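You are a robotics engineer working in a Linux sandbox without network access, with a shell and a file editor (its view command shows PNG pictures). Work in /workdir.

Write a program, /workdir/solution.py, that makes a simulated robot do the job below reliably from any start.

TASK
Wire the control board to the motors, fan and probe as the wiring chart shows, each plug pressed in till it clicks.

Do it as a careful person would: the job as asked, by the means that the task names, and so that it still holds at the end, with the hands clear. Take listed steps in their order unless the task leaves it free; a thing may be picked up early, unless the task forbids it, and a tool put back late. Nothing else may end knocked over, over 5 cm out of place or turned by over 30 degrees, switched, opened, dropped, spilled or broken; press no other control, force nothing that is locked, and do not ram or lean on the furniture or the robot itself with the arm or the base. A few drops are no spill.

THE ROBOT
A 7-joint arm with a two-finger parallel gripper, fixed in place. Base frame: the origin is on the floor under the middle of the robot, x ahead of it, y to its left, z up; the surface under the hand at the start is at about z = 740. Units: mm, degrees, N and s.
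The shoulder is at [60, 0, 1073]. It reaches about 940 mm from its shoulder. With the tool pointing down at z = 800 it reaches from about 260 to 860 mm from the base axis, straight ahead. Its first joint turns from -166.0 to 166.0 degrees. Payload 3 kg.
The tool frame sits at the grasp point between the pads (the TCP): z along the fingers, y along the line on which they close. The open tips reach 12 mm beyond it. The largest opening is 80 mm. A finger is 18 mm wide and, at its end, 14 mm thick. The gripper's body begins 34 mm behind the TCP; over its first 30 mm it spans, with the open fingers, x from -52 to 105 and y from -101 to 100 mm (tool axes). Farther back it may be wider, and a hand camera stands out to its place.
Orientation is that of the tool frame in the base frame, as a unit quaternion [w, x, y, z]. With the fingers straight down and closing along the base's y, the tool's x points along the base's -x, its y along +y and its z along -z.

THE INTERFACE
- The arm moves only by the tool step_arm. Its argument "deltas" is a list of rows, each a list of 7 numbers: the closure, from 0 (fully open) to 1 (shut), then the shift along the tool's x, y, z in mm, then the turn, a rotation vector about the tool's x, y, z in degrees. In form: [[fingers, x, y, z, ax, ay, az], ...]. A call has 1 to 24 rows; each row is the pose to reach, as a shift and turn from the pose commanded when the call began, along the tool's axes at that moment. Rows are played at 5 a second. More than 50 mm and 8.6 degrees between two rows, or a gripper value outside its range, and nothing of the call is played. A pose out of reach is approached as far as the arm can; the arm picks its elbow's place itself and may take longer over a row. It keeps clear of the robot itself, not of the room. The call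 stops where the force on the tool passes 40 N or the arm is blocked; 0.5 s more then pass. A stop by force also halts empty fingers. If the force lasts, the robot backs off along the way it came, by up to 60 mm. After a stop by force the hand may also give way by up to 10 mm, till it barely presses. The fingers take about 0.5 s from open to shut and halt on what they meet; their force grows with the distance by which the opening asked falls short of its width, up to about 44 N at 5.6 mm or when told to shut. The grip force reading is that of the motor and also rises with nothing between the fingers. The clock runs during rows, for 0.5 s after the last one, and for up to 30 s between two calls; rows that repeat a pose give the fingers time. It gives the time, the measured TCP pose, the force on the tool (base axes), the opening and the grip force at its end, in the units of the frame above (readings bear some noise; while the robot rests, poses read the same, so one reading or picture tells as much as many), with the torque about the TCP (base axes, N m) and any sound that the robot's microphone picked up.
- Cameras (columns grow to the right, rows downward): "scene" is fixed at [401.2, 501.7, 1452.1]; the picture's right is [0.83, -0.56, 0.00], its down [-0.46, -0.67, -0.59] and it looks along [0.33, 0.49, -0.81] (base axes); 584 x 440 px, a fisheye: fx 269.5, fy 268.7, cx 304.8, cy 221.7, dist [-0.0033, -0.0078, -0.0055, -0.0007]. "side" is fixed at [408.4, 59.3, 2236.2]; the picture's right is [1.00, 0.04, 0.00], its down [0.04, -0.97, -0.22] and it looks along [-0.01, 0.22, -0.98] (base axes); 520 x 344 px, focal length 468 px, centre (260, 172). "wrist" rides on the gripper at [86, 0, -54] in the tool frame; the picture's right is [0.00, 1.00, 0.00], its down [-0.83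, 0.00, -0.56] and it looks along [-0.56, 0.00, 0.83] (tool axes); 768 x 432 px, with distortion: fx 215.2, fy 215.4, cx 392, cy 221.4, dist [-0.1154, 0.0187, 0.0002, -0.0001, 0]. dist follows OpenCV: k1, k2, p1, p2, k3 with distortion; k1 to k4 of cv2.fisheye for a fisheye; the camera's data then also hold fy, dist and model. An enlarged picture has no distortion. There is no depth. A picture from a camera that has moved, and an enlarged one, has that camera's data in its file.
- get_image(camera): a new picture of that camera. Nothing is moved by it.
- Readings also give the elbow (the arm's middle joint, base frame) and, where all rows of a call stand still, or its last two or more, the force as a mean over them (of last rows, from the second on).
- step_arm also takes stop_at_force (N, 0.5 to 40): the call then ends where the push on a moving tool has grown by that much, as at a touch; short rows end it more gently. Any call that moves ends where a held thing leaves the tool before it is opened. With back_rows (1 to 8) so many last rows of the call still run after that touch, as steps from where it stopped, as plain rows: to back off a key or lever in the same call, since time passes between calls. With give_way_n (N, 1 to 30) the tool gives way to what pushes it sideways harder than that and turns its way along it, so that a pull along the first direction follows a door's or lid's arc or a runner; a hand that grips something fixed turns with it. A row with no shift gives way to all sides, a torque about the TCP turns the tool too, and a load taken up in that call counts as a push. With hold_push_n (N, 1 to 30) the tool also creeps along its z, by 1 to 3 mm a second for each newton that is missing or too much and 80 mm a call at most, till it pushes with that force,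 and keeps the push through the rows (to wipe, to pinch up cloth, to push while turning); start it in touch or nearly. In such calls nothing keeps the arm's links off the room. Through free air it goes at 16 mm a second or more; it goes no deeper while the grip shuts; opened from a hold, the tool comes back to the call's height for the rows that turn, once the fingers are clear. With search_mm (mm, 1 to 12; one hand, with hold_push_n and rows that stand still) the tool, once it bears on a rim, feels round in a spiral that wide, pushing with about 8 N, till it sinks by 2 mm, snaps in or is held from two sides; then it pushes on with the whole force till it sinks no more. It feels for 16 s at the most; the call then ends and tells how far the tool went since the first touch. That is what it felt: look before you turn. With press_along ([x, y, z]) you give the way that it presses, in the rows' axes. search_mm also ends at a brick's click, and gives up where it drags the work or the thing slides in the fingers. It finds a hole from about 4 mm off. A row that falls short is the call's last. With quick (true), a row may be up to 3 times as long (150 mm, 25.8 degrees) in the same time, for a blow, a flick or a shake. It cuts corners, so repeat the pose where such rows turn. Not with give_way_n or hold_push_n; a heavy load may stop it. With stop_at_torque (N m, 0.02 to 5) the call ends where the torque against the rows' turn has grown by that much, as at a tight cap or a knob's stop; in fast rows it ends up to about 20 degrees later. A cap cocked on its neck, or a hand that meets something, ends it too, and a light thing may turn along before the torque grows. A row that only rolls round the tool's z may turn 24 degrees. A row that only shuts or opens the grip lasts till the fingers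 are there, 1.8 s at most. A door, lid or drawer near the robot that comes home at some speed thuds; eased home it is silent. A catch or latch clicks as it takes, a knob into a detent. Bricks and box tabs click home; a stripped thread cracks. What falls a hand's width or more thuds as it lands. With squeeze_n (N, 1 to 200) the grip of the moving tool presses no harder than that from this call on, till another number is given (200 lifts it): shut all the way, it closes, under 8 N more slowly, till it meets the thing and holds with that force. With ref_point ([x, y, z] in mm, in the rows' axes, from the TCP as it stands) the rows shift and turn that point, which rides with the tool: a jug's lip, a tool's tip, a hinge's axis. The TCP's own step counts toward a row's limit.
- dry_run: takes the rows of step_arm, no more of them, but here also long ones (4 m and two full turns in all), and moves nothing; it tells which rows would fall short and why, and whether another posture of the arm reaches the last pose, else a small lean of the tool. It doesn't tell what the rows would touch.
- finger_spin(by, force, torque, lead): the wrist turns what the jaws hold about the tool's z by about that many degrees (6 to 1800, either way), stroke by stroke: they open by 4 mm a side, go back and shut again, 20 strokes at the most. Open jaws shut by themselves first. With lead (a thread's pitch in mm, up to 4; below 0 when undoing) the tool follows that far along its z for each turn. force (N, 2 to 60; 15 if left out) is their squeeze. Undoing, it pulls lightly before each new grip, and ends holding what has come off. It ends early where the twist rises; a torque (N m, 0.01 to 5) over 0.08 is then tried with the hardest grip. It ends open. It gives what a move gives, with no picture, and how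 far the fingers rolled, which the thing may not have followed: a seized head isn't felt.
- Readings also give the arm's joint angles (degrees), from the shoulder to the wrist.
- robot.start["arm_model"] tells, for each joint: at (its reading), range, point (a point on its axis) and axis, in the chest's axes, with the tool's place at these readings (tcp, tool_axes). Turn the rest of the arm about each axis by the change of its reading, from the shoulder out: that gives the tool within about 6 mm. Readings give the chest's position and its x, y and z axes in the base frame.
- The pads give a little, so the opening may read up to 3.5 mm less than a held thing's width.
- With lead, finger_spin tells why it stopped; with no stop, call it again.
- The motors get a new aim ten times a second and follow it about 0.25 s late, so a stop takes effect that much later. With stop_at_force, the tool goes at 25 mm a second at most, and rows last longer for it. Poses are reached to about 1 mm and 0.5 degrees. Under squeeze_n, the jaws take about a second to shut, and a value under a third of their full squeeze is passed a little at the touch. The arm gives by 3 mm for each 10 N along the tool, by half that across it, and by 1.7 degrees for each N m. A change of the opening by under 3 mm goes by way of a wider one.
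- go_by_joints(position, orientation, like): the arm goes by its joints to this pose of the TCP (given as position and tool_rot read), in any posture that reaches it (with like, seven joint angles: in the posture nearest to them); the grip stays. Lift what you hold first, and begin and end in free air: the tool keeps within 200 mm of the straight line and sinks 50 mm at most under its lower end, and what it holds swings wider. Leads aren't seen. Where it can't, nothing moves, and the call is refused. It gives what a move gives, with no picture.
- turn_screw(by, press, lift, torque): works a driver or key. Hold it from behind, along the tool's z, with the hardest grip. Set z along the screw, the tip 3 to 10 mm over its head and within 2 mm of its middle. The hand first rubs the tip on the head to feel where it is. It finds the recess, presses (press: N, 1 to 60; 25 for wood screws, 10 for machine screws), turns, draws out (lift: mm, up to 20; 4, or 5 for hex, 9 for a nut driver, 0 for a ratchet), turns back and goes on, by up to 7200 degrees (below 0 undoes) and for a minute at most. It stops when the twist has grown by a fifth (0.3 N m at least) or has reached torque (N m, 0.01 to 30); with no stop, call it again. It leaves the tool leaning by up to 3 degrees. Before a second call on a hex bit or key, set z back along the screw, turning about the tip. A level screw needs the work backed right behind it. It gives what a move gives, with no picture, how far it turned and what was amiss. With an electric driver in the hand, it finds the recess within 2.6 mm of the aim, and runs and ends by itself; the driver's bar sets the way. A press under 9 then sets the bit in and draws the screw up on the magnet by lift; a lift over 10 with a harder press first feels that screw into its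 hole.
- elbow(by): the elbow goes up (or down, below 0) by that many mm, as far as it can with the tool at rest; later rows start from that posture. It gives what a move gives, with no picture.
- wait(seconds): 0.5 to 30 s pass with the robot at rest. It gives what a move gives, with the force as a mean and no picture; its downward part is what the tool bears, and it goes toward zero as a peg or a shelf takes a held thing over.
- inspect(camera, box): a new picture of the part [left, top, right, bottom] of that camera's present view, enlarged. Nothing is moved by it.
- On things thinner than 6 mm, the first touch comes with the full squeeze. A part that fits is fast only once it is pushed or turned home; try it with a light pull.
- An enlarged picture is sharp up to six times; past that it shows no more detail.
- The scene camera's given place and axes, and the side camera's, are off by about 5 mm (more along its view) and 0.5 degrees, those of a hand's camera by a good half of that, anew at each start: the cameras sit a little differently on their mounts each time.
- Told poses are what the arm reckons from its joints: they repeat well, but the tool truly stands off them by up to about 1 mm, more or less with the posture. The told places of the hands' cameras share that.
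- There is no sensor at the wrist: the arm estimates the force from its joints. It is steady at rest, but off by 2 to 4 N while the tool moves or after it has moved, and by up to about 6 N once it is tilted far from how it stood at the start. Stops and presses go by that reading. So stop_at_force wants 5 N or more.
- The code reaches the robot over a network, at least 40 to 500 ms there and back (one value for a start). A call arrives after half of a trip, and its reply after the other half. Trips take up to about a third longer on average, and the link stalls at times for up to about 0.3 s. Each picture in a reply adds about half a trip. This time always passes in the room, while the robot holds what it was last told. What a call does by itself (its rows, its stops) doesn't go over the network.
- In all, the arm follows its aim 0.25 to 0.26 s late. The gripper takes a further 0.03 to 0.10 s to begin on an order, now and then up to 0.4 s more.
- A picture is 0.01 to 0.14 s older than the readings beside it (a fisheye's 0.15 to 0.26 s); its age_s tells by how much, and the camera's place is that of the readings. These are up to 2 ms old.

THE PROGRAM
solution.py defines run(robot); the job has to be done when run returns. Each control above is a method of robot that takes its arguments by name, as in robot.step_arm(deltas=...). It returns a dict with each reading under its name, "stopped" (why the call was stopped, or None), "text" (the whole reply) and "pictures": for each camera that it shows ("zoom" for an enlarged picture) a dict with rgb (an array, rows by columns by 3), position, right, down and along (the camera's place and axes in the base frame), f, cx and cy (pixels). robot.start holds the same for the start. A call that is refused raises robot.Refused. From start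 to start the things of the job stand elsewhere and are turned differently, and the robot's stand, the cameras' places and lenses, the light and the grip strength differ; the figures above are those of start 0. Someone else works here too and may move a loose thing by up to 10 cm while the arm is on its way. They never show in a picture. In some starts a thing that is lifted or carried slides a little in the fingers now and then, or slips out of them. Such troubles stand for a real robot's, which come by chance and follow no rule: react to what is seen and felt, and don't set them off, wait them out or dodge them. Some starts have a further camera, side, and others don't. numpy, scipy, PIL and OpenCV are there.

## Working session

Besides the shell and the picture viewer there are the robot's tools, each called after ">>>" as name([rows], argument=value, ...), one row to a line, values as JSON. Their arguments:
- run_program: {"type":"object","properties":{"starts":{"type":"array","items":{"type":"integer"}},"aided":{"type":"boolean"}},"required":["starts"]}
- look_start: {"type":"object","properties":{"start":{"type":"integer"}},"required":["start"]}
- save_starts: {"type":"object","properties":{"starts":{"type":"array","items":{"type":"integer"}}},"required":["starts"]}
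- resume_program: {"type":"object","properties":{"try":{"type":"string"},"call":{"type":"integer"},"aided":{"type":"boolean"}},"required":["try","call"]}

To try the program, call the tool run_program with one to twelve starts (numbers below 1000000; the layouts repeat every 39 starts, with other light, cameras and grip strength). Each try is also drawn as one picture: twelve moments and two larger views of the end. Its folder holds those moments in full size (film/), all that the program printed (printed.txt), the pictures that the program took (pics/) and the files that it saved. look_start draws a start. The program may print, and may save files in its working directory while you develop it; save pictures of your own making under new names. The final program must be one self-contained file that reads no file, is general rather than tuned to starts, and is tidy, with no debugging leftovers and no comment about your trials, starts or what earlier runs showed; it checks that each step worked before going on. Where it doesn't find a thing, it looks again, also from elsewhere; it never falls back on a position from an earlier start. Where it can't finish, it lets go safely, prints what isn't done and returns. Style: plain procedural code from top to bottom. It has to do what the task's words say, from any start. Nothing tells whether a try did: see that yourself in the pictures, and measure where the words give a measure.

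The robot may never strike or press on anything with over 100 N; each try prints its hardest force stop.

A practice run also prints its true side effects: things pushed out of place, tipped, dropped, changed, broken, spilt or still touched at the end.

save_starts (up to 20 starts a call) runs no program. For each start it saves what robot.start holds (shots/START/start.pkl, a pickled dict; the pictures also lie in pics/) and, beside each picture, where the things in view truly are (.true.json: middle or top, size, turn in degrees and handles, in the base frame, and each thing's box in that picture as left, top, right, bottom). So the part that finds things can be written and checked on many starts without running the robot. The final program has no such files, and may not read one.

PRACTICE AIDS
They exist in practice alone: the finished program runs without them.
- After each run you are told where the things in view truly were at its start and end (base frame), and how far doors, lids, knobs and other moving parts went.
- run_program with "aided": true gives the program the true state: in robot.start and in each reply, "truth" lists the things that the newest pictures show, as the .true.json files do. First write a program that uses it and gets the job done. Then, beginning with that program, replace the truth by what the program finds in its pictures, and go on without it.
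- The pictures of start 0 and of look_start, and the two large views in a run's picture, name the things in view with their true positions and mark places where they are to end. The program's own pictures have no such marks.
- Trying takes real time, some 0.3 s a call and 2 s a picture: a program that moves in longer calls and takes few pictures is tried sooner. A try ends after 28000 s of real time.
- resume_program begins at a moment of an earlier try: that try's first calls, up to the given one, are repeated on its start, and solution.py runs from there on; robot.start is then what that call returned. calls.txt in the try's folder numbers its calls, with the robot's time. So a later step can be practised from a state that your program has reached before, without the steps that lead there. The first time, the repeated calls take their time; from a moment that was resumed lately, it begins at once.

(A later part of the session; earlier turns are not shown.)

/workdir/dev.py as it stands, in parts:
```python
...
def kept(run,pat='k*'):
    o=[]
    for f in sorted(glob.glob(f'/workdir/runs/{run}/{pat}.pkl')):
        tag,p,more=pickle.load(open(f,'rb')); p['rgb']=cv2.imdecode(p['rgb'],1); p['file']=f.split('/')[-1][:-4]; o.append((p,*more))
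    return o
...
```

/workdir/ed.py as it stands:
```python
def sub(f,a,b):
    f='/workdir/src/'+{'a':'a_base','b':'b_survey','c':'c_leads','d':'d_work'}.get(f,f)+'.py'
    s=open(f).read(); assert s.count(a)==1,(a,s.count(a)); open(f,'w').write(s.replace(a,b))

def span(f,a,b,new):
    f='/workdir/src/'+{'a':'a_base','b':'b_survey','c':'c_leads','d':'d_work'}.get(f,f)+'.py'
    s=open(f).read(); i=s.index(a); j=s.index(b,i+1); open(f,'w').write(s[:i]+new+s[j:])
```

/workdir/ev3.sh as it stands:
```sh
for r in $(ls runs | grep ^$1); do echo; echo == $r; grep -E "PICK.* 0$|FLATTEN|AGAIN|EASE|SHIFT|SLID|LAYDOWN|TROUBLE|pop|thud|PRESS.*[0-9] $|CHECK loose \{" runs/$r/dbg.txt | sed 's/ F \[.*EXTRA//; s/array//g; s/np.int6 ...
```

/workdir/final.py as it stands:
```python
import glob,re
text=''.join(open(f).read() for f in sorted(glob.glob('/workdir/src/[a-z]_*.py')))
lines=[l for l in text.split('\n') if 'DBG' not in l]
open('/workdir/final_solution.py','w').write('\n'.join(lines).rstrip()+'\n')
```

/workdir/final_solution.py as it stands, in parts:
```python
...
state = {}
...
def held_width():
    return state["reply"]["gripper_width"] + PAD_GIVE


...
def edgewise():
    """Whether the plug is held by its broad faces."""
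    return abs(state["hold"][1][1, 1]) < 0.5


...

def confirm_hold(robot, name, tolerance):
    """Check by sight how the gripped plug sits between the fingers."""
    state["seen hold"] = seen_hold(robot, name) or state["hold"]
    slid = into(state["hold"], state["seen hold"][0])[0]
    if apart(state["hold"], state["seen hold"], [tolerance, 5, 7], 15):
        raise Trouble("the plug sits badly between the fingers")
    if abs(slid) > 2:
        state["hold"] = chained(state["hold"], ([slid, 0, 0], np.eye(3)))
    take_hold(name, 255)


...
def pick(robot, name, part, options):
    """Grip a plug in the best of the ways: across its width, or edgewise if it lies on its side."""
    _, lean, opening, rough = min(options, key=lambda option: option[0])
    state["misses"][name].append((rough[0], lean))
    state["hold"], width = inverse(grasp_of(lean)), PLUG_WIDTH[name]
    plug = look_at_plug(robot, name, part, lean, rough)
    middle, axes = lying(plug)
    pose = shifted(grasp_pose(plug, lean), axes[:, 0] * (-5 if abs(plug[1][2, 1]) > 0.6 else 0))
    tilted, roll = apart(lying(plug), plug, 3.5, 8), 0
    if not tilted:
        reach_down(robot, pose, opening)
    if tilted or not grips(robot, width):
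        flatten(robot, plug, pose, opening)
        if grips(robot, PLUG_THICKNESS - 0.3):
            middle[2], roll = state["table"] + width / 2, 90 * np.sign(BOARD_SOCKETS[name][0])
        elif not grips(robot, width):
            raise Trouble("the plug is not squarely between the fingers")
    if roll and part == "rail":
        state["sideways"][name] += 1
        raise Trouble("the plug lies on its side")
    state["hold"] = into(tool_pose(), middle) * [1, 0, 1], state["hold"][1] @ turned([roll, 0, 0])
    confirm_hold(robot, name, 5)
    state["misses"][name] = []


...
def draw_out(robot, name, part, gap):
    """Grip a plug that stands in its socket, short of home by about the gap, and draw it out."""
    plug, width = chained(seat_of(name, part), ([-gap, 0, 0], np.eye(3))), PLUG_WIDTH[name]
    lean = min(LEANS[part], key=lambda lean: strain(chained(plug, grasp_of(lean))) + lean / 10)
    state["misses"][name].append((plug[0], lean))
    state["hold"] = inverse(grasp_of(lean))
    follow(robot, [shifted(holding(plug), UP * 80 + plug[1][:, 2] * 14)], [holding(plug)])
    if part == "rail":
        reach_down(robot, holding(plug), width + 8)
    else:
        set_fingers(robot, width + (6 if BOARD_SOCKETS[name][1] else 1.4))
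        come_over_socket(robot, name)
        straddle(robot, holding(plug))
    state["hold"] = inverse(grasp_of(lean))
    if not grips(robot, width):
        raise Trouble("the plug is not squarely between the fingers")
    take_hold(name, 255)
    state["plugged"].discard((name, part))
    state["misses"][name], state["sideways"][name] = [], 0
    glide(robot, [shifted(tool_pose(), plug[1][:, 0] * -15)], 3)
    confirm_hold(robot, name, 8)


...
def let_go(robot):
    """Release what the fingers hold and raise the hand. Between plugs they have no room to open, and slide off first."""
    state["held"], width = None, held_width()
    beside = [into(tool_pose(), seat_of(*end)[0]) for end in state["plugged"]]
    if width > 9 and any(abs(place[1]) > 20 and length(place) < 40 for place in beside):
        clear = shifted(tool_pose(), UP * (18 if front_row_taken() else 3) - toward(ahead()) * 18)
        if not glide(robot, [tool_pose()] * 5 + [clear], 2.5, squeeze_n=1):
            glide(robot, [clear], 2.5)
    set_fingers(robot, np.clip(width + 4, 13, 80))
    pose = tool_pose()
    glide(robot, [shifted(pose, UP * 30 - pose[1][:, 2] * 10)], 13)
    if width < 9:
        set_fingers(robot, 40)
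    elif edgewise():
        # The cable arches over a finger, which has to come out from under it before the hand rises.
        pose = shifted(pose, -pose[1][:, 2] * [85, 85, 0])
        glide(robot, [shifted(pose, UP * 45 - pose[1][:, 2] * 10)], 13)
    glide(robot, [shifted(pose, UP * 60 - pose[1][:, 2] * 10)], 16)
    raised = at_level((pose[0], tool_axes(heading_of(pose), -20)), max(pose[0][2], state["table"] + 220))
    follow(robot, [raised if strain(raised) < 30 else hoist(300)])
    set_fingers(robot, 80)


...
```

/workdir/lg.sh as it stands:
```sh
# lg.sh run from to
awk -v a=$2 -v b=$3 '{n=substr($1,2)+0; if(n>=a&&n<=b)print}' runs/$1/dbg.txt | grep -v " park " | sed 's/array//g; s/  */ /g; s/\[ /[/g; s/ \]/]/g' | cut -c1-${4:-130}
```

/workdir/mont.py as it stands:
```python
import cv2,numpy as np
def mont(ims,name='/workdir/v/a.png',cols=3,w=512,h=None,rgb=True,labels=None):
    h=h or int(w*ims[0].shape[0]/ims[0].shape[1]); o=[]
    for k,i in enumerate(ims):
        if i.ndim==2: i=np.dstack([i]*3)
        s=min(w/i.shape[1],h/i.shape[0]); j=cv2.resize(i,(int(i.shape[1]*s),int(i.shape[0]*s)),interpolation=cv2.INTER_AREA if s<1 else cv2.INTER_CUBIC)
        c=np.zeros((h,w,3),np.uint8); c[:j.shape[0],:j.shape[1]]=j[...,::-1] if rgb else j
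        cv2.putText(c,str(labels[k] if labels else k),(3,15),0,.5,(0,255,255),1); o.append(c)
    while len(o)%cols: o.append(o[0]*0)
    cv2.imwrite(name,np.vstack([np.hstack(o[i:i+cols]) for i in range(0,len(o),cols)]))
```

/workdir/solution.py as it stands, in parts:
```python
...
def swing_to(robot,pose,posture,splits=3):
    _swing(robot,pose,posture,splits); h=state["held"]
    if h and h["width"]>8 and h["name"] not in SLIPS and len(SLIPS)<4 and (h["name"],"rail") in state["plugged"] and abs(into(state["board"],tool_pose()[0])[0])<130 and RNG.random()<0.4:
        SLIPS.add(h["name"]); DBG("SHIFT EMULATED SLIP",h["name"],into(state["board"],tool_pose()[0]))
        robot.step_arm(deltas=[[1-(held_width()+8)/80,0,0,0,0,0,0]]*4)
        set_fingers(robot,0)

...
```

>>> run_program(starts=[428,430,433,436,439,442])

```text
start 428: the program ran to its end; ended at 890 s after 611 calls; force stops 0; side effects: none; picture: runs/061_start428/film.png
truly, at the start (base frame, mm): yellow lead middle [489.0, -216.0, 742.0]; yellow plug middle [444.0, -84.0, 745.0], turned 19.0 degrees; yellow plug middle [534.0, -346.0, 745.0], turned -161.0 degrees; green lead middle [397.0, 388.0, 742.0]; green plug middle [404.0, 527.0, 745.0], turned -2.0 degrees; green plug middle [394.0, 250.0, 745.0], turned 178.0 degrees; blue lead middle [459.0, 285.0, 742.0]; blue plug middle [528.0, 406.0, 745.0], turned -29.0 degrees; blue plug middle [394.0, 163.0, 745.0], turned 151.0 degrees; purple lead middle [513.0, -176.0, 743.0]; purple plug middle [560.0, -46.0, 745.0], turned -19.0 degrees; purple plug middle [467.0, -307.0, 745.0], turned 161.0 degrees; red lead middle [581.0, -162.0, 742.0]; red plug middle [556.0, -298.0, 745.0], turned 170.0 degrees; orange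 lead middle [606.0, 338.0, 742.0]; orange plug middle [584.0, 474.0, 745.0], turned 8.0 degrees
truly, at the end (base frame, mm): yellow lead middle [568.0, 115.0, 788.0]; yellow plug middle [541.0, 125.0, 775.0], turned 90.0 degrees; yellow plug middle [655.0, 116.0, 777.0], turned -90.0 degrees; green lead middle [562.0, 142.0, 789.0]; green plug middle [539.0, 95.0, 776.0], turned 90.0 degrees; green plug middle [655.0, 188.0, 776.0], turned -90.0 degrees; blue lead middle [561.0, 19.0, 785.0]; blue plug middle [655.0, -28.0, 776.0], turned -90.0 degrees; blue plug middle [539.0, 65.0, 776.0], turned 90.0 degrees; purple lead middle [568.0, 53.0, 792.0]; purple plug middle [541.0, 35.0, 775.0], turned 90.0 degrees; purple plug middle [655.0, 44.0, 776.0], turned -91.0 degrees; red lead middle [564.0, 188.0, 781.0]; red plug middle [501.0, 138.0, 775.0], turned 90.0 degrees; red plug middle [655.0, 260.0, 776.0], turned -90.0 degrees; orange lead middle [564.0, -26.0, 780.0]
Setback: the lead slipped from the fingers
Setback: the lead slipped from the fingers
Setback: the lead slipped from the fingers
All twelve plugs clicked home.

start 430: the program ran to its end; ended at 1264 s after 783 calls; force stops 0; side effects: none; picture: runs/061_start430/film.png
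truly, at the start (base frame, mm): yellow lead middle [571.0, 156.0, 742.0]; yellow plug middle [476.0, 256.0, 745.0], turned 44.0 degrees; yellow plug middle [666.0, 55.0, 745.0], turned -136.0 degrees; green lead middle [295.0, 504.0, 742.0]; green plug middle [241.0, 632.0, 745.0], turned 24.0 degrees; green plug middle [354.0, 379.0, 745.0], turned -156.0 degrees; blue lead middle [179.0, 564.0, 742.0]; blue plug middle [112.0, 685.0, 745.0], turned 30.0 degrees; blue plug middle [251.0, 446.0, 745.0], turned -150.0 degrees; purple lead middle [652.0, 234.0, 742.0]; purple plug middle [566.0, 342.0, 745.0], turned 39.0 degrees; purple plug middle [740.0, 126.0, 745.0], turned -141.0 degrees; red lead middle [705.0, 214.0, 742.0]; red plug middle [611.0, 316.0, 745.0], turned 42.0 degrees; red plug middle [796.0, 110.0, 745.0], turned -138.0 degrees; orange lead middle [283.0, 707.0, 742.0]
truly, at the end (base frame, mm): yellow lead middle [462.0, 489.0, 796.0]; yellow plug middle [435.0, 471.0, 775.0], turned 134.0 degrees; yellow plug middle [523.0, 545.0, 776.0], turned -44.0 degrees; green lead middle [431.0, 502.0, 782.0]; green plug middle [472.0, 596.0, 776.0], turned -45.0 degrees; green plug middle [456.0, 448.0, 775.0], turned 135.0 degrees; blue lead middle [527.0, 410.0, 778.0]; blue plug middle [478.0, 428.0, 775.0], turned 133.0 degrees; blue plug middle [625.0, 444.0, 776.0], turned -45.0 degrees; purple lead middle [505.0, 445.0, 787.0]; purple plug middle [500.0, 407.0, 775.0], turned 134.0 degrees; purple plug middle [574.0, 494.0, 776.0], turned -45.0 degrees; red lead middle [408.0, 532.0, 780.0]; red plug middle [398.0, 452.0, 775.0], turned 135.0 degrees; red plug middle [421.0, 647.0, 776.0], turned -45.0 degrees; orange lead middle [560.0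, 378.0, 777.0]
Setback: the lead slipped from the fingers
Setback: the lead slipped from the fingers
Setback: the lead slipped from the fingers
Setback: the plug sits badly between the fingers
Setback: the plug sits badly between the fingers
All twelve plugs clicked home.

start 433: the program ran to its end; ended at 1172 s after 783 calls; force stops 0; side effects: none; picture: runs/061_start433/film.png
truly, at the start (base frame, mm): yellow lead middle [534.0, 168.0, 742.0]; yellow plug middle [472.0, 292.0, 745.0], turned 27.0 degrees; yellow plug middle [596.0, 44.0, 745.0], turned -153.0 degrees; green lead middle [122.0, 495.0, 742.0]; green plug middle [34.0, 602.0, 745.0], turned 40.0 degrees; green plug middle [213.0, 391.0, 745.0], turned -140.0 degrees; blue lead middle [163.0, 645.0, 744.0]; blue plug middle [34.0, 695.0, 745.0], turned 67.0 degrees; blue plug middle [291.0, 595.0, 745.0], turned -117.0 degrees; purple lead middle [420.0, 200.0, 743.0]; purple plug middle [298.0, 264.0, 745.0], turned 63.0 degrees; purple plug middle [546.0, 141.0, 749.0], turned -114.0 degrees; red lead middle [561.0, 327.0, 742.0]; red plug middle [464.0, 426.0, 745.0], turned 43.0 degrees; red plug middle [655.0, 225.0, 745.0], turned -137.0 degrees; orange lead middle [155.0, 585.0, 742.0]
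truly, at the end (base frame, mm): yellow lead middle [349.0, 471.0, 786.0]; yellow plug middle [329.0, 436.0, 774.0], turned 135.0 degrees; yellow plug middle [417.0, 510.0, 776.0], turned -45.0 degrees; green lead middle [333.0, 460.0, 791.0]; green plug middle [349.0, 413.0, 775.0], turned 135.0 degrees; green plug middle [366.0, 561.0, 777.0], turned -45.0 degrees; blue lead middle [420.0, 376.0, 788.0]; blue plug middle [518.0, 407.0, 777.0], turned -43.0 degrees; blue plug middle [372.0, 393.0, 775.0], turned 132.0 degrees; purple lead middle [408.0, 398.0, 800.0]; purple plug middle [393.0, 372.0, 774.0], turned 135.0 degrees; purple plug middle [468.0, 459.0, 776.0], turned -45.0 degrees; red lead middle [300.0, 498.0, 783.0]; red plug middle [292.0, 416.0, 775.0], turned 135.0 degrees; red plug middle [315.0, 612.0, 776.0], turned -45.0 degrees; orange lead middle [457.0, 345.0, 785.0]
Setback: the lead slipped from the fingers
Setback: the lead slipped from the fingers
Setback: the lead slipped from the fingers
Setback: the plug is not squarely between the fingers
Setback: the plug sits badly between the fingers
Setback: the lead slipped from the fingers
All twelve plugs clicked home.

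start 436: the program ran to its end; ended at 1076 s after 738 calls; force stops 0; side effects: none; picture: runs/061_start436/film.png
truly, at the start (base frame, mm): yellow lead middle [590.0, 137.0, 742.0]; yellow plug middle [528.0, 261.0, 745.0], turned 27.0 degrees; yellow plug middle [651.0, 13.0, 747.0], turned -155.0 degrees; green lead middle [153.0, 394.0, 742.0]; green plug middle [54.0, 492.0, 745.0], turned 46.0 degrees; green plug middle [254.0, 300.0, 745.0], turned -134.0 degrees; blue lead middle [219.0, 502.0, 742.0]; blue plug middle [128.0, 607.0, 745.0], turned 42.0 degrees; blue plug middle [310.0, 398.0, 745.0], turned -140.0 degrees; purple lead middle [636.0, 6.0, 742.0]; purple plug middle [509.0, 59.0, 745.0], turned 68.0 degrees; purple plug middle [765.0, -46.0, 745.0], turned -112.0 degrees; red lead middle [732.0, 151.0, 742.0]; red plug middle [602.0, 198.0, 745.0], turned 70.0 degrees; red plug middle [862.0, 102.0, 745.0], turned -110.0 degrees; orange lead middle [257.0, 353.0, 742.0]
truly, at the end (base frame, mm): yellow lead middle [429.0, 306.0, 795.0]; yellow plug middle [400.0, 294.0, 775.0], turned 135.0 degrees; yellow plug middle [487.0, 369.0, 776.0], turned -45.0 degrees; green lead middle [403.0, 320.0, 788.0]; green plug middle [420.0, 271.0, 775.0], turned 135.0 degrees; green plug middle [436.0, 420.0, 776.0], turned -45.0 degrees; blue lead middle [494.0, 235.0, 788.0]; blue plug middle [590.0, 267.0, 776.0], turned -45.0 degrees; blue plug middle [442.0, 250.0, 775.0], turned 135.0 degrees; purple lead middle [464.0, 274.0, 783.0]; purple plug middle [538.0, 318.0, 776.0], turned -45.0 degrees; purple plug middle [464.0, 230.0, 775.0], turned 135.0 degrees; red lead middle [370.0, 355.0, 783.0]; red plug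 middle [363.0, 275.0, 775.0], turned 135.0 degrees; red plug middle [386.0, 471.0, 776.0], turned -45.0 degrees; orange lead middle [525.0, 198.0, 782.0]
Setback: the lead slipped from the fingers
Setback: the lead slipped from the fingers
Setback: the lead slipped from the fingers
Setback: the plug sits badly between the fingers
Setback: the lead slipped from the fingers
All twelve plugs clicked home.

start 439: the program ran to its end; ended at 1622 s after 1037 calls; force stops 0; side effects: none; picture: runs/061_start439/film.png
truly, at the start (base frame, mm): yellow lead middle [461.0, 98.0, 742.0]; yellow plug middle [374.0, 206.0, 745.0], turned 39.0 degrees; yellow plug middle [549.0, -9.0, 745.0], turned -141.0 degrees; green lead middle [99.0, 473.0, 742.0]; green plug middle [3.0, 574.0, 745.0], turned 45.0 degrees; green plug middle [198.0, 376.0, 745.0], turned -135.0 degrees; blue lead middle [242.0, 552.0, 742.0]; blue plug middle [122.0, 621.0, 745.0], turned 61.0 degrees; blue plug middle [365.0, 487.0, 745.0], turned -119.0 degrees; purple lead middle [511.0, 172.0, 742.0]; purple plug middle [445.0, 293.0, 745.0], turned 29.0 degrees; purple plug middle [579.0, 51.0, 745.0], turned -151.0 degrees; red lead middle [603.0, 174.0, 742.0]; red plug middle [488.0, 251.0, 745.0], turned 55.0 degrees; red plug middle [716.0, 93.0, 745.0], turned -125.0 degrees; orange lead middle [244.0, 689.0, 742.0]
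truly, at the end (base frame, mm): yellow lead middle [367.0, 447.0, 790.0]; yellow plug middle [329.0, 435.0, 775.0], turned 135.0 degrees; yellow plug middle [417.0, 510.0, 776.0], turned -45.0 degrees; green lead middle [332.0, 462.0, 788.0]; green plug middle [349.0, 413.0, 775.0], turned 135.0 degrees; green plug middle [366.0, 561.0, 776.0], turned -45.0 degrees; blue lead middle [420.0, 374.0, 785.0]; blue plug middle [519.0, 408.0, 776.0], turned -45.0 degrees; blue plug middle [371.0, 392.0, 776.0], turned 135.0 degrees; purple lead middle [425.0, 379.0, 816.0]; purple plug middle [393.0, 372.0, 774.0], turned 135.0 degrees; purple plug middle [468.0, 458.0, 776.0], turned -42.0 degrees; red lead middle [302.0, 498.0, 783.0]; red plug middle [315.0, 612.0, 776.0], turned -45.0 degrees; red plug middle [292.0, 416.0, 775.0], turned 135.0 degrees; orange lead middle [453.0, 347.0, 780.0]
Setback: the lead slipped from the fingers
Setback: the lead slipped from the fingers
Setback: the lead slipped from the fingers
Setback: the plug sits badly between the fingers
Setback: the plug sits badly between the fingers
Setback: the lead slipped from the fingers
All twelve plugs clicked home.

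start 442: the program ran to its end; ended at 1048 s after 714 calls; force stops 0; side effects: none; picture: runs/061_start442/film.png
truly, at the start (base frame, mm): yellow lead middle [636.0, 86.0, 743.0]; yellow plug middle [510.0, 144.0, 745.0], turned 69.0 degrees; yellow plug middle [760.0, 25.0, 745.0], turned -116.0 degrees; green lead middle [152.0, 478.0, 742.0]; green plug middle [66.0, 587.0, 745.0], turned 39.0 degrees; green plug middle [242.0, 373.0, 745.0], turned -141.0 degrees; blue lead middle [202.0, 450.0, 742.0]; blue plug middle [125.0, 565.0, 745.0], turned 35.0 degrees; blue plug middle [284.0, 338.0, 745.0], turned -145.0 degrees; purple lead middle [583.0, 95.0, 742.0]; purple plug middle [486.0, 194.0, 745.0], turned 49.0 degrees; purple plug middle [679.0, -5.0, 745.0], turned -135.0 degrees; red lead middle [659.0, 189.0, 742.0]; red plug middle [590.0, 309.0, 745.0], turned 29.0 degrees; red plug middle [725.0, 67.0, 745.0], turned -151.0 degrees; orange lead middle [364.0, 560.0, 742.0]
truly, at the end (base frame, mm): yellow lead middle [443.0, 385.0, 780.0]; yellow plug middle [401.0, 366.0, 775.0], turned 135.0 degrees; yellow plug middle [488.0, 439.0, 776.0], turned -44.0 degrees; green lead middle [444.0, 404.0, 814.0]; green plug middle [422.0, 344.0, 775.0], turned -48.0 degrees; green plug middle [436.0, 489.0, 776.0], turned -43.0 degrees; blue lead middle [492.0, 298.0, 779.0]; blue plug middle [441.0, 321.0, 776.0], turned 135.0 degrees; blue plug middle [589.0, 337.0, 776.0], turned -45.0 degrees; purple lead middle [471.0, 328.0, 784.0]; purple plug middle [539.0, 388.0, 776.0], turned -45.0 degrees; purple plug middle [464.0, 301.0, 775.0], turned 135.0 degrees; red lead middle [372.0, 425.0, 781.0]; red plug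 middle [363.0, 346.0, 775.0], turned 135.0 degrees; red plug middle [386.0, 541.0, 776.0], turned -45.0 degrees; orange lead middle [524.0, 273.0, 780.0]
Setback: the lead slipped from the fingers
Setback: the lead slipped from the fingers
Setback: the lead slipped from the fingers
Setback: the plug sits badly between the fingers
Setback: the plug sits badly between the fingers
Setback: the lead slipped from the fingers
All twelve plugs clicked home.
```

```bash
cd /workdir && cp runs/056_start469/solution.py solution.py; sh ev3.sh 061 60 | sed 's/SHIFT EMULATED//g; s/TROUBLE the lead slipped from the fingers//g' | cut -c1-2000; echo; grep -h -B1 "sits badly" runs/06*/dbg.txt runs/059*/dbg.txt | grep near | cut -c1-100
```

```text
== 061_start428
65  SLIP FEED [103 -29 60 ];67 ;86 PICK FEED board [[ 141 -104 ] 174] 0;94 LAYDOWN X;117 PICK FEED board [[ 141 -102] 174] 0;126 FLATTEN FEED 9 [-14 -4] 15;128 LAYDOWN FEED;128 SHIFT to [46] 22;157 FLATTEN FEED 7 [-24 -5] 15;228  SLIP Z [100 -47 60];230 ;249 PICK Z board [[ 120 -128] 151] 0;258 FLATTEN Z 9 [ -7 -27] 15;260 LAYDOWN Z;260 SHIFT to [43] 22;289 FLATTEN Z 8 [-21 -0] 15;359  SLIP X [-118 -43 65];361 ;389 FLATTEN X 7 [-17 -1] 15;468 EASE 0 [0.7 0.4 0.2];
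== 061_start430
67  SLIP FEED [125 -41 65];69 ;88 PICK FEED board [[ 158 -103] -166] 0;96 LAYDOWN X;119 PICK FEED board [[ 162 -102] -162] 0;128 FLATTEN FEED 8 [-21 -0] 15;130 LAYDOWN FEED;130 SHIFT to [46] 22;159 FLATTEN FEED 7 [-15 -0] 15;258 FLATTEN X 7 [-8 -1] 15;296  SLIP X [-101 -26 60];298 ;317 PICK X board [[-157 -94] 162] 0;325 LAYDOWN Y;348 PICK X board [[-183 -63 ] 145] 0;357 FLATTEN X 6 [-13 0] 15;359 LAYDOWN X;359 SHIFT to [46] 22;379 PICK X board [[-183 -66] 157] 0;388 FLATTEN X 8 [-15 0] 15;390 LAYDOWN X;390 SHIFT to [46 64] 22;419 FLATTEN X 6 [-10 -1] 15;484 FLATTEN Y 7 [ -2 -25] 16;491  SLIP Y [-112 -38 61 ];493 ;512 PICK Y board [[ -91 -139] -154] 0;521 FLATTEN Y 10 [-32 0] 15;523 TROUBLE the plug sits badly between the fingers;541 PICK Y board [[ -90 -141] -157] 0;550 FLATTEN Y 10 [-35 -0] 15;552 TROUBLE the plug sits badly between the fingers;570 PICK Y board [[ -89 -143] -160] 0;579 SHIFT Y [ -94 -116 26] -168 13;584 LAYDOWN Y;584 SHIFT to [46] 22;614 FLATTEN Y 9 [-31 -2 ] 15;629 EASE 0 [-0.4 -0.5 4.9];631 EASE 0.8 [-0.4 -0.3 4.5];633 EASE -0.8 [-1.6 -0.7 4.1];635 EASE 1.6 [0.7 0.1 3.9];637 EASE -1.6 [-1.2 -0.8 4. ];
== 061_start433
64  SLIP FEED [113 -58 65 ];66 ;94 FLATTEN FEED 8 [-8 2] 15;164  SLIP Z [ 14 -53 49 ];166 ;173 [ 14 -53 219] {'heard': 'thud'};185 PICK Z board [[ 15 -109] 93] 0;194 FLATTEN Z 11 [-17 -85] 10;195 LAYDOWN Z;195 SHIFT to [40] 22;225 FLATTEN Z 9 [-28 1] 15;301  SLIP X [-73 -33 54];303 ;322 PICK X board [[ -72 -114] -154] 0;330 LAYDOWN Y;353 PICK X board [[ -69 -114] -151] 0;362 FLATTEN X 9 [-10 35] 18;363 TROUBLE the plug is not squarely between the fingers;381 PICK X board [[ -71 -113] -152] 0;390 FLATTEN X 9 [-9 33] 15;392 LAYDOWN X;392 SHIFT to [73] 22;412 PICK X board [[-219 13] 139] 0;421 FLATTEN X 7 [-20 2 ] 15;423 LAYDOWN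 X;423 SHIFT to [73 43] 22;443 PICK X board [[-190 -82 ] 154] 0;452 FLATTEN X 7 [-20 0] 15;454 TROUBLE the plug sits badly between the fingers;481 FLATTEN X 6 [-17 4] 15;516 FLATTEN Y 9 [-9 0] 15;555  SLIP Y [-15 -52 49 ];557 ;564 [-15 -51 220] {'heard': 'thud'};576 PICK Y board [[ 17 -94] -85] 0;585 SHIFT Y [-28 -89 34] -159 31;590 LAYDOWN Y;590 SHIFT to [37] 22;620 FLATTEN Y 8 [-25 1] 15;635 EASE 0 [-0.3 -0.2 5.1];637 EASE 0.8 [-0.5 -0. 0.6];
== 061_start436
64  SLIP FEED [ 93 -49 60];66 ;85 PICK FEED board [[ 126 -104] 154] 0;94 FLATTEN FEED 11 [-24 -26] 15;96 LAYDOWN FEED;96 SHIFT to [46] 22;125 FLATTEN FEED 8 [-23 -1] 15;193  SLIP Z [100 -47 59];195 ;214 PICK Z board [[ 125 -135] 156] 0;223 FLATTEN Z 8 [-19 0] 15;225 LAYDOWN Z;225 SHIFT to [43] 22;254 FLATTEN Z 7 [-22 -2] 15;327  SLIP X [-74 -34 54];329 ;349 PICK X board [[-102 -99 ] -150] 0;357 LAYDOWN PROBE;380 PICK X board [[-169 -40] 135] 0;389 FLATTEN X 11 [-38 2] 15;391 TROUBLE the plug sits badly between the fingers;409 PICK X board [[-170 -44 ] 134] 0;420 FLATTEN X 12 [-33 -0] 15;422 LAYDOWN X;422 SHIFT to [61] 22;451 FLATTEN X 10 [-23 7] 15;520  SLIP Y [-102 -46 60];522 ;541 PICK Y board [[-125 -136] -159] 0;550 FLATTEN Y 9 [-21 -1] 15;552 LAYDOWN Y;552 SHIFT to [46] 22;581 FLATTEN Y 9 [-22 -0] 15;596 EASE 0 [ 0.4 -0.1 -0.3];
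== 061_start439
67  SLIP X [-97 -42 59];69 ;88 PICK X board [[-150 -96 ] 153] 0;97 FLATTEN X 9 [-21 0] 15;99 LAYDOWN X;99 SHIFT to [49] 22;128 FLATTEN X 6 [-10 -2] 15;198  SLIP Y [-99 -51 61];200 ;219 PICK Y board [[-122 -136] -156] 0;228 FLATTEN Y 9 [-12 -1] 15;230 LAYDOWN Y;230 SHIFT to [46] 22;259 FLATTEN Y 11 [-18 -2] 15;333  SLIP FEED [ 44 -53 48];335 ;342 [ 43 -52 219] {'heard': 'thud'};354 PICK FEED board [[ 88 -128] 158] 0;363 FLATTEN FEED 7 [ -2 -47] 9;364 LAYDOWN FEED;364 SHIFT to [43] 22;382 CHECK loose {'FEED' 'rail'} absent set;387 AGAIN FEED rail [ 1. 0.1 -1.5] 5 ;403 FLATTEN FEED 5 [-18 -3] 15;424 [ 45 -11 220] {'heard': 'pop'};433 CHECK loose {'FEED' 'board'} absent {'FEED' 'board'};438 AGAIN FEED rail [ 1. -0.4 -1.3] 5 ;445 PICK FEED board [] 0;454 SHIFT FEED [102 -15 22] 112 13;459 LAYDOWN FEED;459 SHIFT to [43] 22;480 PICK FEED board [[166 -74] -156] 0;489 FLATTEN FEED 7 [-21 -2] 15;491 LAYDOWN FEED;491 SHIFT to [43 43] 22;520 FLATTEN FEED 6 [-19 -3] 15;541 [ 45 -13 220] {'heard': 'pop'};550 CHECK loose {'FEED' 'board'} absent {'FEED' 'board'};555 AGAIN FEED rail [ 0.8 0.1 -1.7] 5 ;562 PICK FEED board [] 0;571 SHIFT FEED [ 89 -13 34 ] 115 13;576 LAYDOWN FEED;576 SHIFT to [43] 22;597 PICK FEED board [[165 -76] -152] 0;606 FLATTEN FEED 6 [-22 -5] 15;608 TROUBLE the plug sits badly between the fingers;626 PICK FEED board [[168 -77] -154] 0;635 FLATTEN FEED 7 [-24 -6 ] 15;637 TROUBLE the plug sits badly between the fingers;655 PICK FEED board [[168 -76] -154] 0;664 SHIFT FEED [154 -52 21] -152 13;669 LAYDOWN FEED;669 SHIFT to [43 43] 22;690 PICK FEED board [[184 -59] -142] 0;699 FLATTEN FEED 7 [-22 62] 15;701 LAYDOWN FEED;701 SHIFT to [43 43 43] 22;718 CHECK loose {'FEED' 'rail'} absent set;730 FLATTEN FEED 5 [-12 5] 15;799  SLIP Z [ 98 -48 60];
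== 061_start442
63  SLIP X [-102 -36 61];65 ;84 PICK X board [[-137 -94] 177] 0;93 SHIFT X [-132 -67 21] 173 13;98 LAYDOWN X;98 SHIFT to [61] 22;128 FLATTEN X 7 [-12 2] 15;194  SLIP FEED [112 -46 66 ];196 ;224 FLATTEN FEED 7 [-16 2] 15;239 PRESS FEED board [-1 -0 -1] 3 ;297  SLIP Z [107 -50 59];299 ;318 PICK Z board [[ 115 -138] 156] 0;327 FLATTEN Z 12 [-41 1] 15;329 TROUBLE the plug sits badly between the fingers;347 PICK Z board [[ 116 -140] 156] 0;356 FLATTEN Z 10 [-33 0] 15;358 TROUBLE the plug sits badly between the fingers;376 PICK Z board [[ 118 -139] 154] 0;385 SHIFT Z [ 124 -109 29] 169 13;390 LAYDOWN Z;390 SHIFT to [46] 22;420 FLATTEN Z 9 [-31 -0] 15;493  SLIP Y [-14 -53 49];495 ;514 PICK Y board [] 0;523 SHIFT Y [-67 29 53] -138 13;528 LAYDOWN Y;528 SHIFT to [46] 46;558 FLATTEN Y 7 [ 0 -81] 10;572 EASE 0 [0.1 0.2 0.7];

[523 842.1] near Y 0.08 [-0.4  0.3  2.5] [ 0.  19.4 -0.5]
[552 886.2] near Y 0.09 [-0.6  0.2  3. ] [-0.1 19.8 -0.2]
[454 681.2] near X 0.22 [ 0.6 -0.6  3.1] [-0.1 15.3 -0.2]
[391 565.2] near X 0.11 [0.4 0.3 2.8] [ 0.  19.3  0.4]
[608 954.1] near FEED 0.12 [0.5 0.9 2. ] [ 0.1 17.7 -0.1]
[637 996.5] near FEED 0.08 [0.4 0.9 2.7] [-0.  19.8  0.1]
[329 476.9] near Z 0.13 [-0.4 -0.   3.1] [ 0.  20.2  0.3]
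[358 517.2] near Z 0.1 [-1.1 -0.1  2.8] [-0.  20.8  0.1]
[708 1111.0] near FAN 0.1 [-0.2 -0.2  3.7] [-0.1 21.3 -0.3]
```

```bash
cd /workdir && sh lg.sh 061_start439 403 425 150 | cut -c1-150; cat > t74.py <<'EOF'
from dev import *
run='061_start439'
K=[k[0] for k in kept(run,'k4[0-3]*')+kept(run,'k5[2-4]*')]
print([k['file'] for k in K])
mont([k['rgb'] for k in K if 'look' not in k['file']][:9],cols=3,w=560,labels=[k['file'] for k in K if 'look' not in k['file']])
EOF
python t74.py
```

```text
[403 619.1] . [178.3 -77.7 17.2] F [-1.2 1.4 4.9] w 14.7 [25 37 16 120 -37 70 -9]
[403 619.1] FLATTEN FEED 5.24 [-18.4 -3.6] 15.6
[404 620.7] . [178.5 -77.8 16.8] F [0.2 0.3 4.9] w 14.1 [25 37 16 120 -37 70 -10]
[405 620.7] near FEED 0.11 [2. 0.9 -0.5] [0. 1.2 -0.4]
[406 622.7] . [157.2 -50.8 75.4] F [0.7 1.2 -1.8] w 14.1 [26 32 18 117 -33 77 -12]
[406 622.7] plan 14.38 5 5
[407 624.6] . [134.7 -51. 86.] F [0. 0.1 1.7] w 14.1 [0 36 44 118 -35 78 6]
[408 626.0] . [112.8 -51.5 96.1] F [1.2 1.3 1.3] w 14.1 [-19 44 62 122 -38 75 25]
[409 627.5] . [89.9 -52. 89.7] F [0.5 -0.1 -1.] w 14.1 [-33 42 70 139 -59 49 38]
[410 629.4] . [67.5 -53. 84.5] F [0.8 -0.6 -1.4] w 14.1 [-42 52 72 148 -105 40 69]
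[411 631.4] . [45.5 -53.9 78.8] F [0.9 -0.8 -1.8] w 14.1 [-42 56 69 153 -152 44 104]
[412 632.5] . [44.4 -53.8 60.] F [1. -1.1 -1.] w 14.1 [-41 62 66 152 -156 47 101]
[413 633.8] . [44.7 -26. 59.9] F [0.3 -1.4 -0.7] w 14.1 [-40 67 66 148 -154 48 96]
[414 635.0] . [45. -11.6 59.] F [1.6 -1.2 -2.] w 14.1 [-38 67 66 145 -152 47 95]
[415 635.0] near FEED 0.09 [0.7 1. -0.7] [0. 1.2 0.1]
[416 636.2] . [45.2 -12. 57.] F [2.7 -0.8 -2.8] w 14.1 [-38 68 66 145 -153 47 95]
[417 640.0] . [44.9 -12.3 47.5] F [4.1 -0.8 1.6] w 14.1 [-38 70 64 145 -157 48 97] STOP stopped in row 6: it sank and bears again, or is held from two
[417 640.0] PRESS FEED board [-0.5 -0.1 0.5] 6 snap
[418 641.0] . [44.9 -12.3 47.5] F [4. -0.1 -0.4] w 14.7 [-38 70 64 145 -158 48 97]
[419 642.1] . [44.9 -12.3 47.5] F [4. 0. -0.4] w 14.1 [-38 70 64 145 -157 48 97]
[420 644.1] . [44.9 -12.6 47.3] F [4.1 0.8 0.7] w 14.1 [-38 70 64 145 -158 48 98] STOP stopped in row 7: the force on the tool changed by as much as w
[420 644.1] FLUSH FEED board [-0.3 -0.1 0.8] 6 
[421 645.4] . [45.3 -11.6 47.5] F [3.8 0. -0.1] w 18.9 [-38 70 64 145 -158 48 97]
[422 646.6] . [45. -19.1 83.6] F [1.3 -0.2 -1.3] w 18.9 [-42 66 69 149 -152 47 96]
[423 647.7] . [44.7 -19.5 114.8] F [1.3 -0.4 -1.6] w 18.9 [-45 63 74 150 -147 46 94]
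[423 647.7] plan 17.55 1 1
[424 650.9] . [45.2 -11.9 220.3] F [-0.5 2.5 0.4] w 18.9 [-27 62 91 118 -51 92 42] EXTRA {'heard': 'pop'}
[425 652.8] . [45.2 -11.9 220.2] F [-0.6 2.5 0.5] w 80.1 [-27 62 91 118 -51 92 42]
[425 652.8] STATE
[425 652.8] plan 2.19 1 1
['k405_hold', 'k415_hold', 'k427_check', 'k429_check', 'k431_check', 'k433_check', 'k522_hold', 'k532_hold', 'k544_check', 'k546_check', 'k548_check']
```

View /workdir/v/a.png

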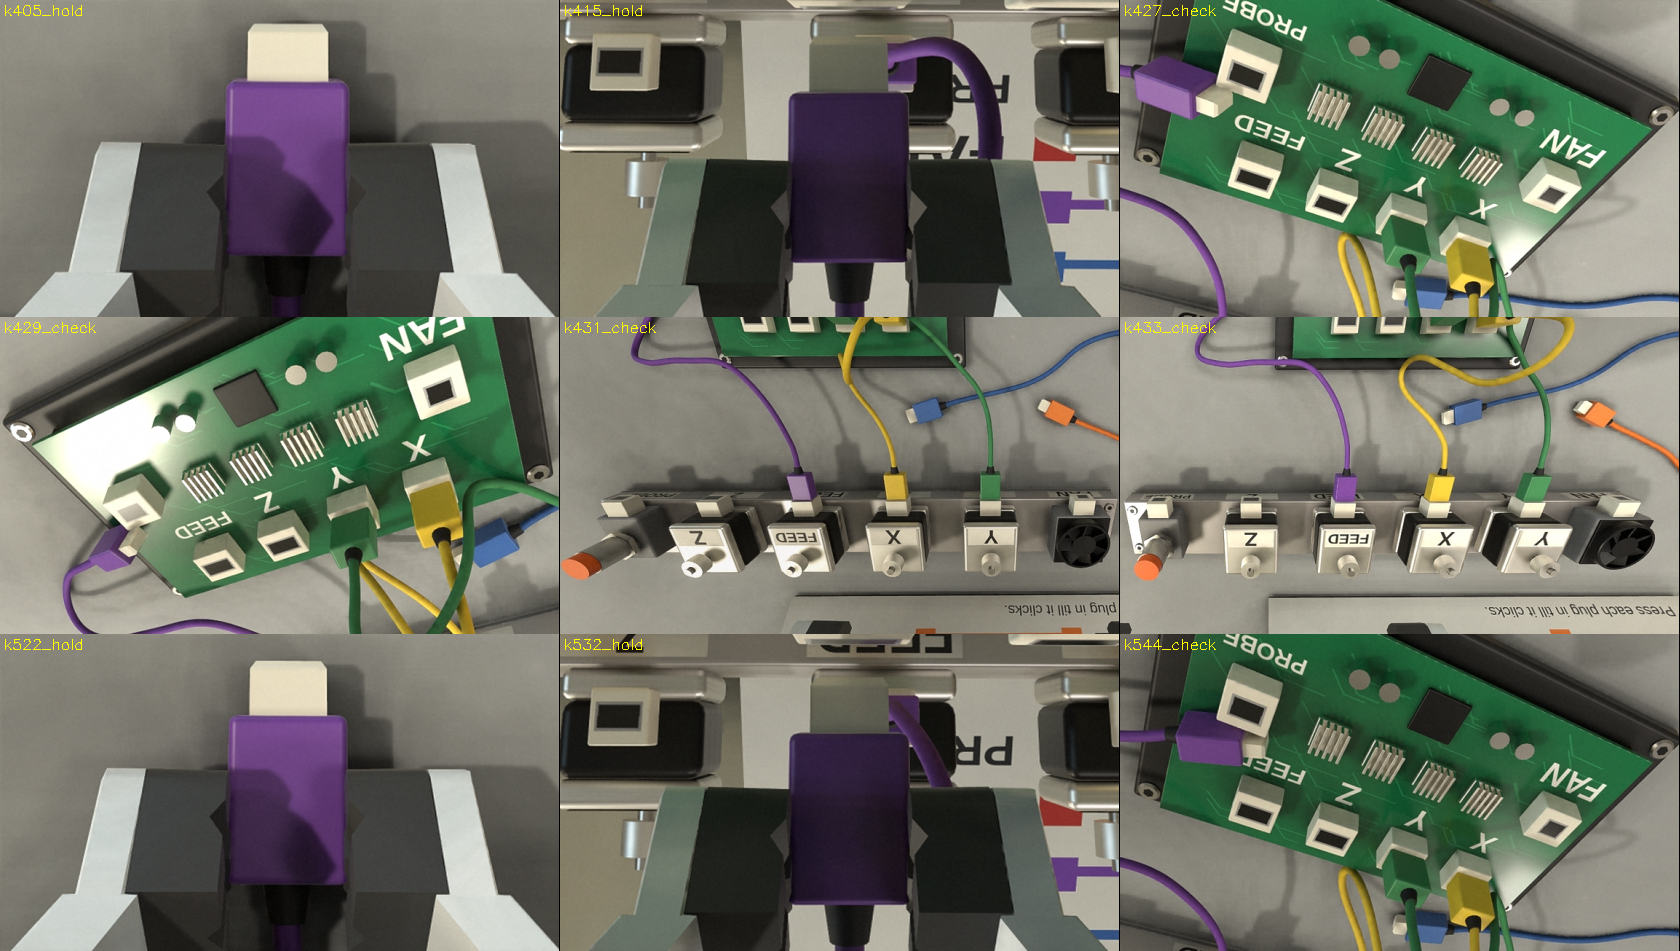

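```bash
cd /workdir && python - <<'EOF'
from ed import *
sub('d','''    state["held"], width = None, held_width()
''','''    twisted = state["held"] and (edgewise() or state["attempts"][state["held"]["name"]] > 2)
    state["held"], width = None, held_width()
''')
sub('d','''    elif edgewise():
        # The cable arches over a finger, which has to come out from under it before the hand rises.
''','''    elif twisted:
        # A twisted cable arches over a finger, which has to come out from under it before the hand rises.
''')
sub('d','''def confirm_hold(robot, name, tolerance):
    """Check by sight how the gripped plug sits between the fingers."""
''','''def confirm_hold(robot, name, shift, turn):
    """Check by sight that the gripped plug sits between the fingers as meant, to within that shift and turn."""
''')
sub('d','[tolerance, 5, 7], 15)','[shift, 5, 7], turn)')
sub('d','confirm_hold(robot, name, 5)','confirm_hold(robot, name, 5, 30 if part == "table" else 15)')
sub('d','confirm_hold(robot, name, 8)','confirm_hold(robot, name, 8, 15)')
EOF
python final.py && cp final_solution.py solution.py && python -m pyflakes solution.py 2>&1 | head; grep -c DBG solution.py; wc solution.py; awk 'length>130' solution.py; md5sum solution.py; cp -r src src_062
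```

```text
python3.13: No module named pyflakes
0
 1603 10115 79769 solution.py
    return next((out_of(seat_of(name, part), [-25, 0, 0]) for part in ("rail", "board") if (name, part) in state["plugged"]), None)
3667c44fd6f68ca4b79b3d81247626c7  solution.py
```

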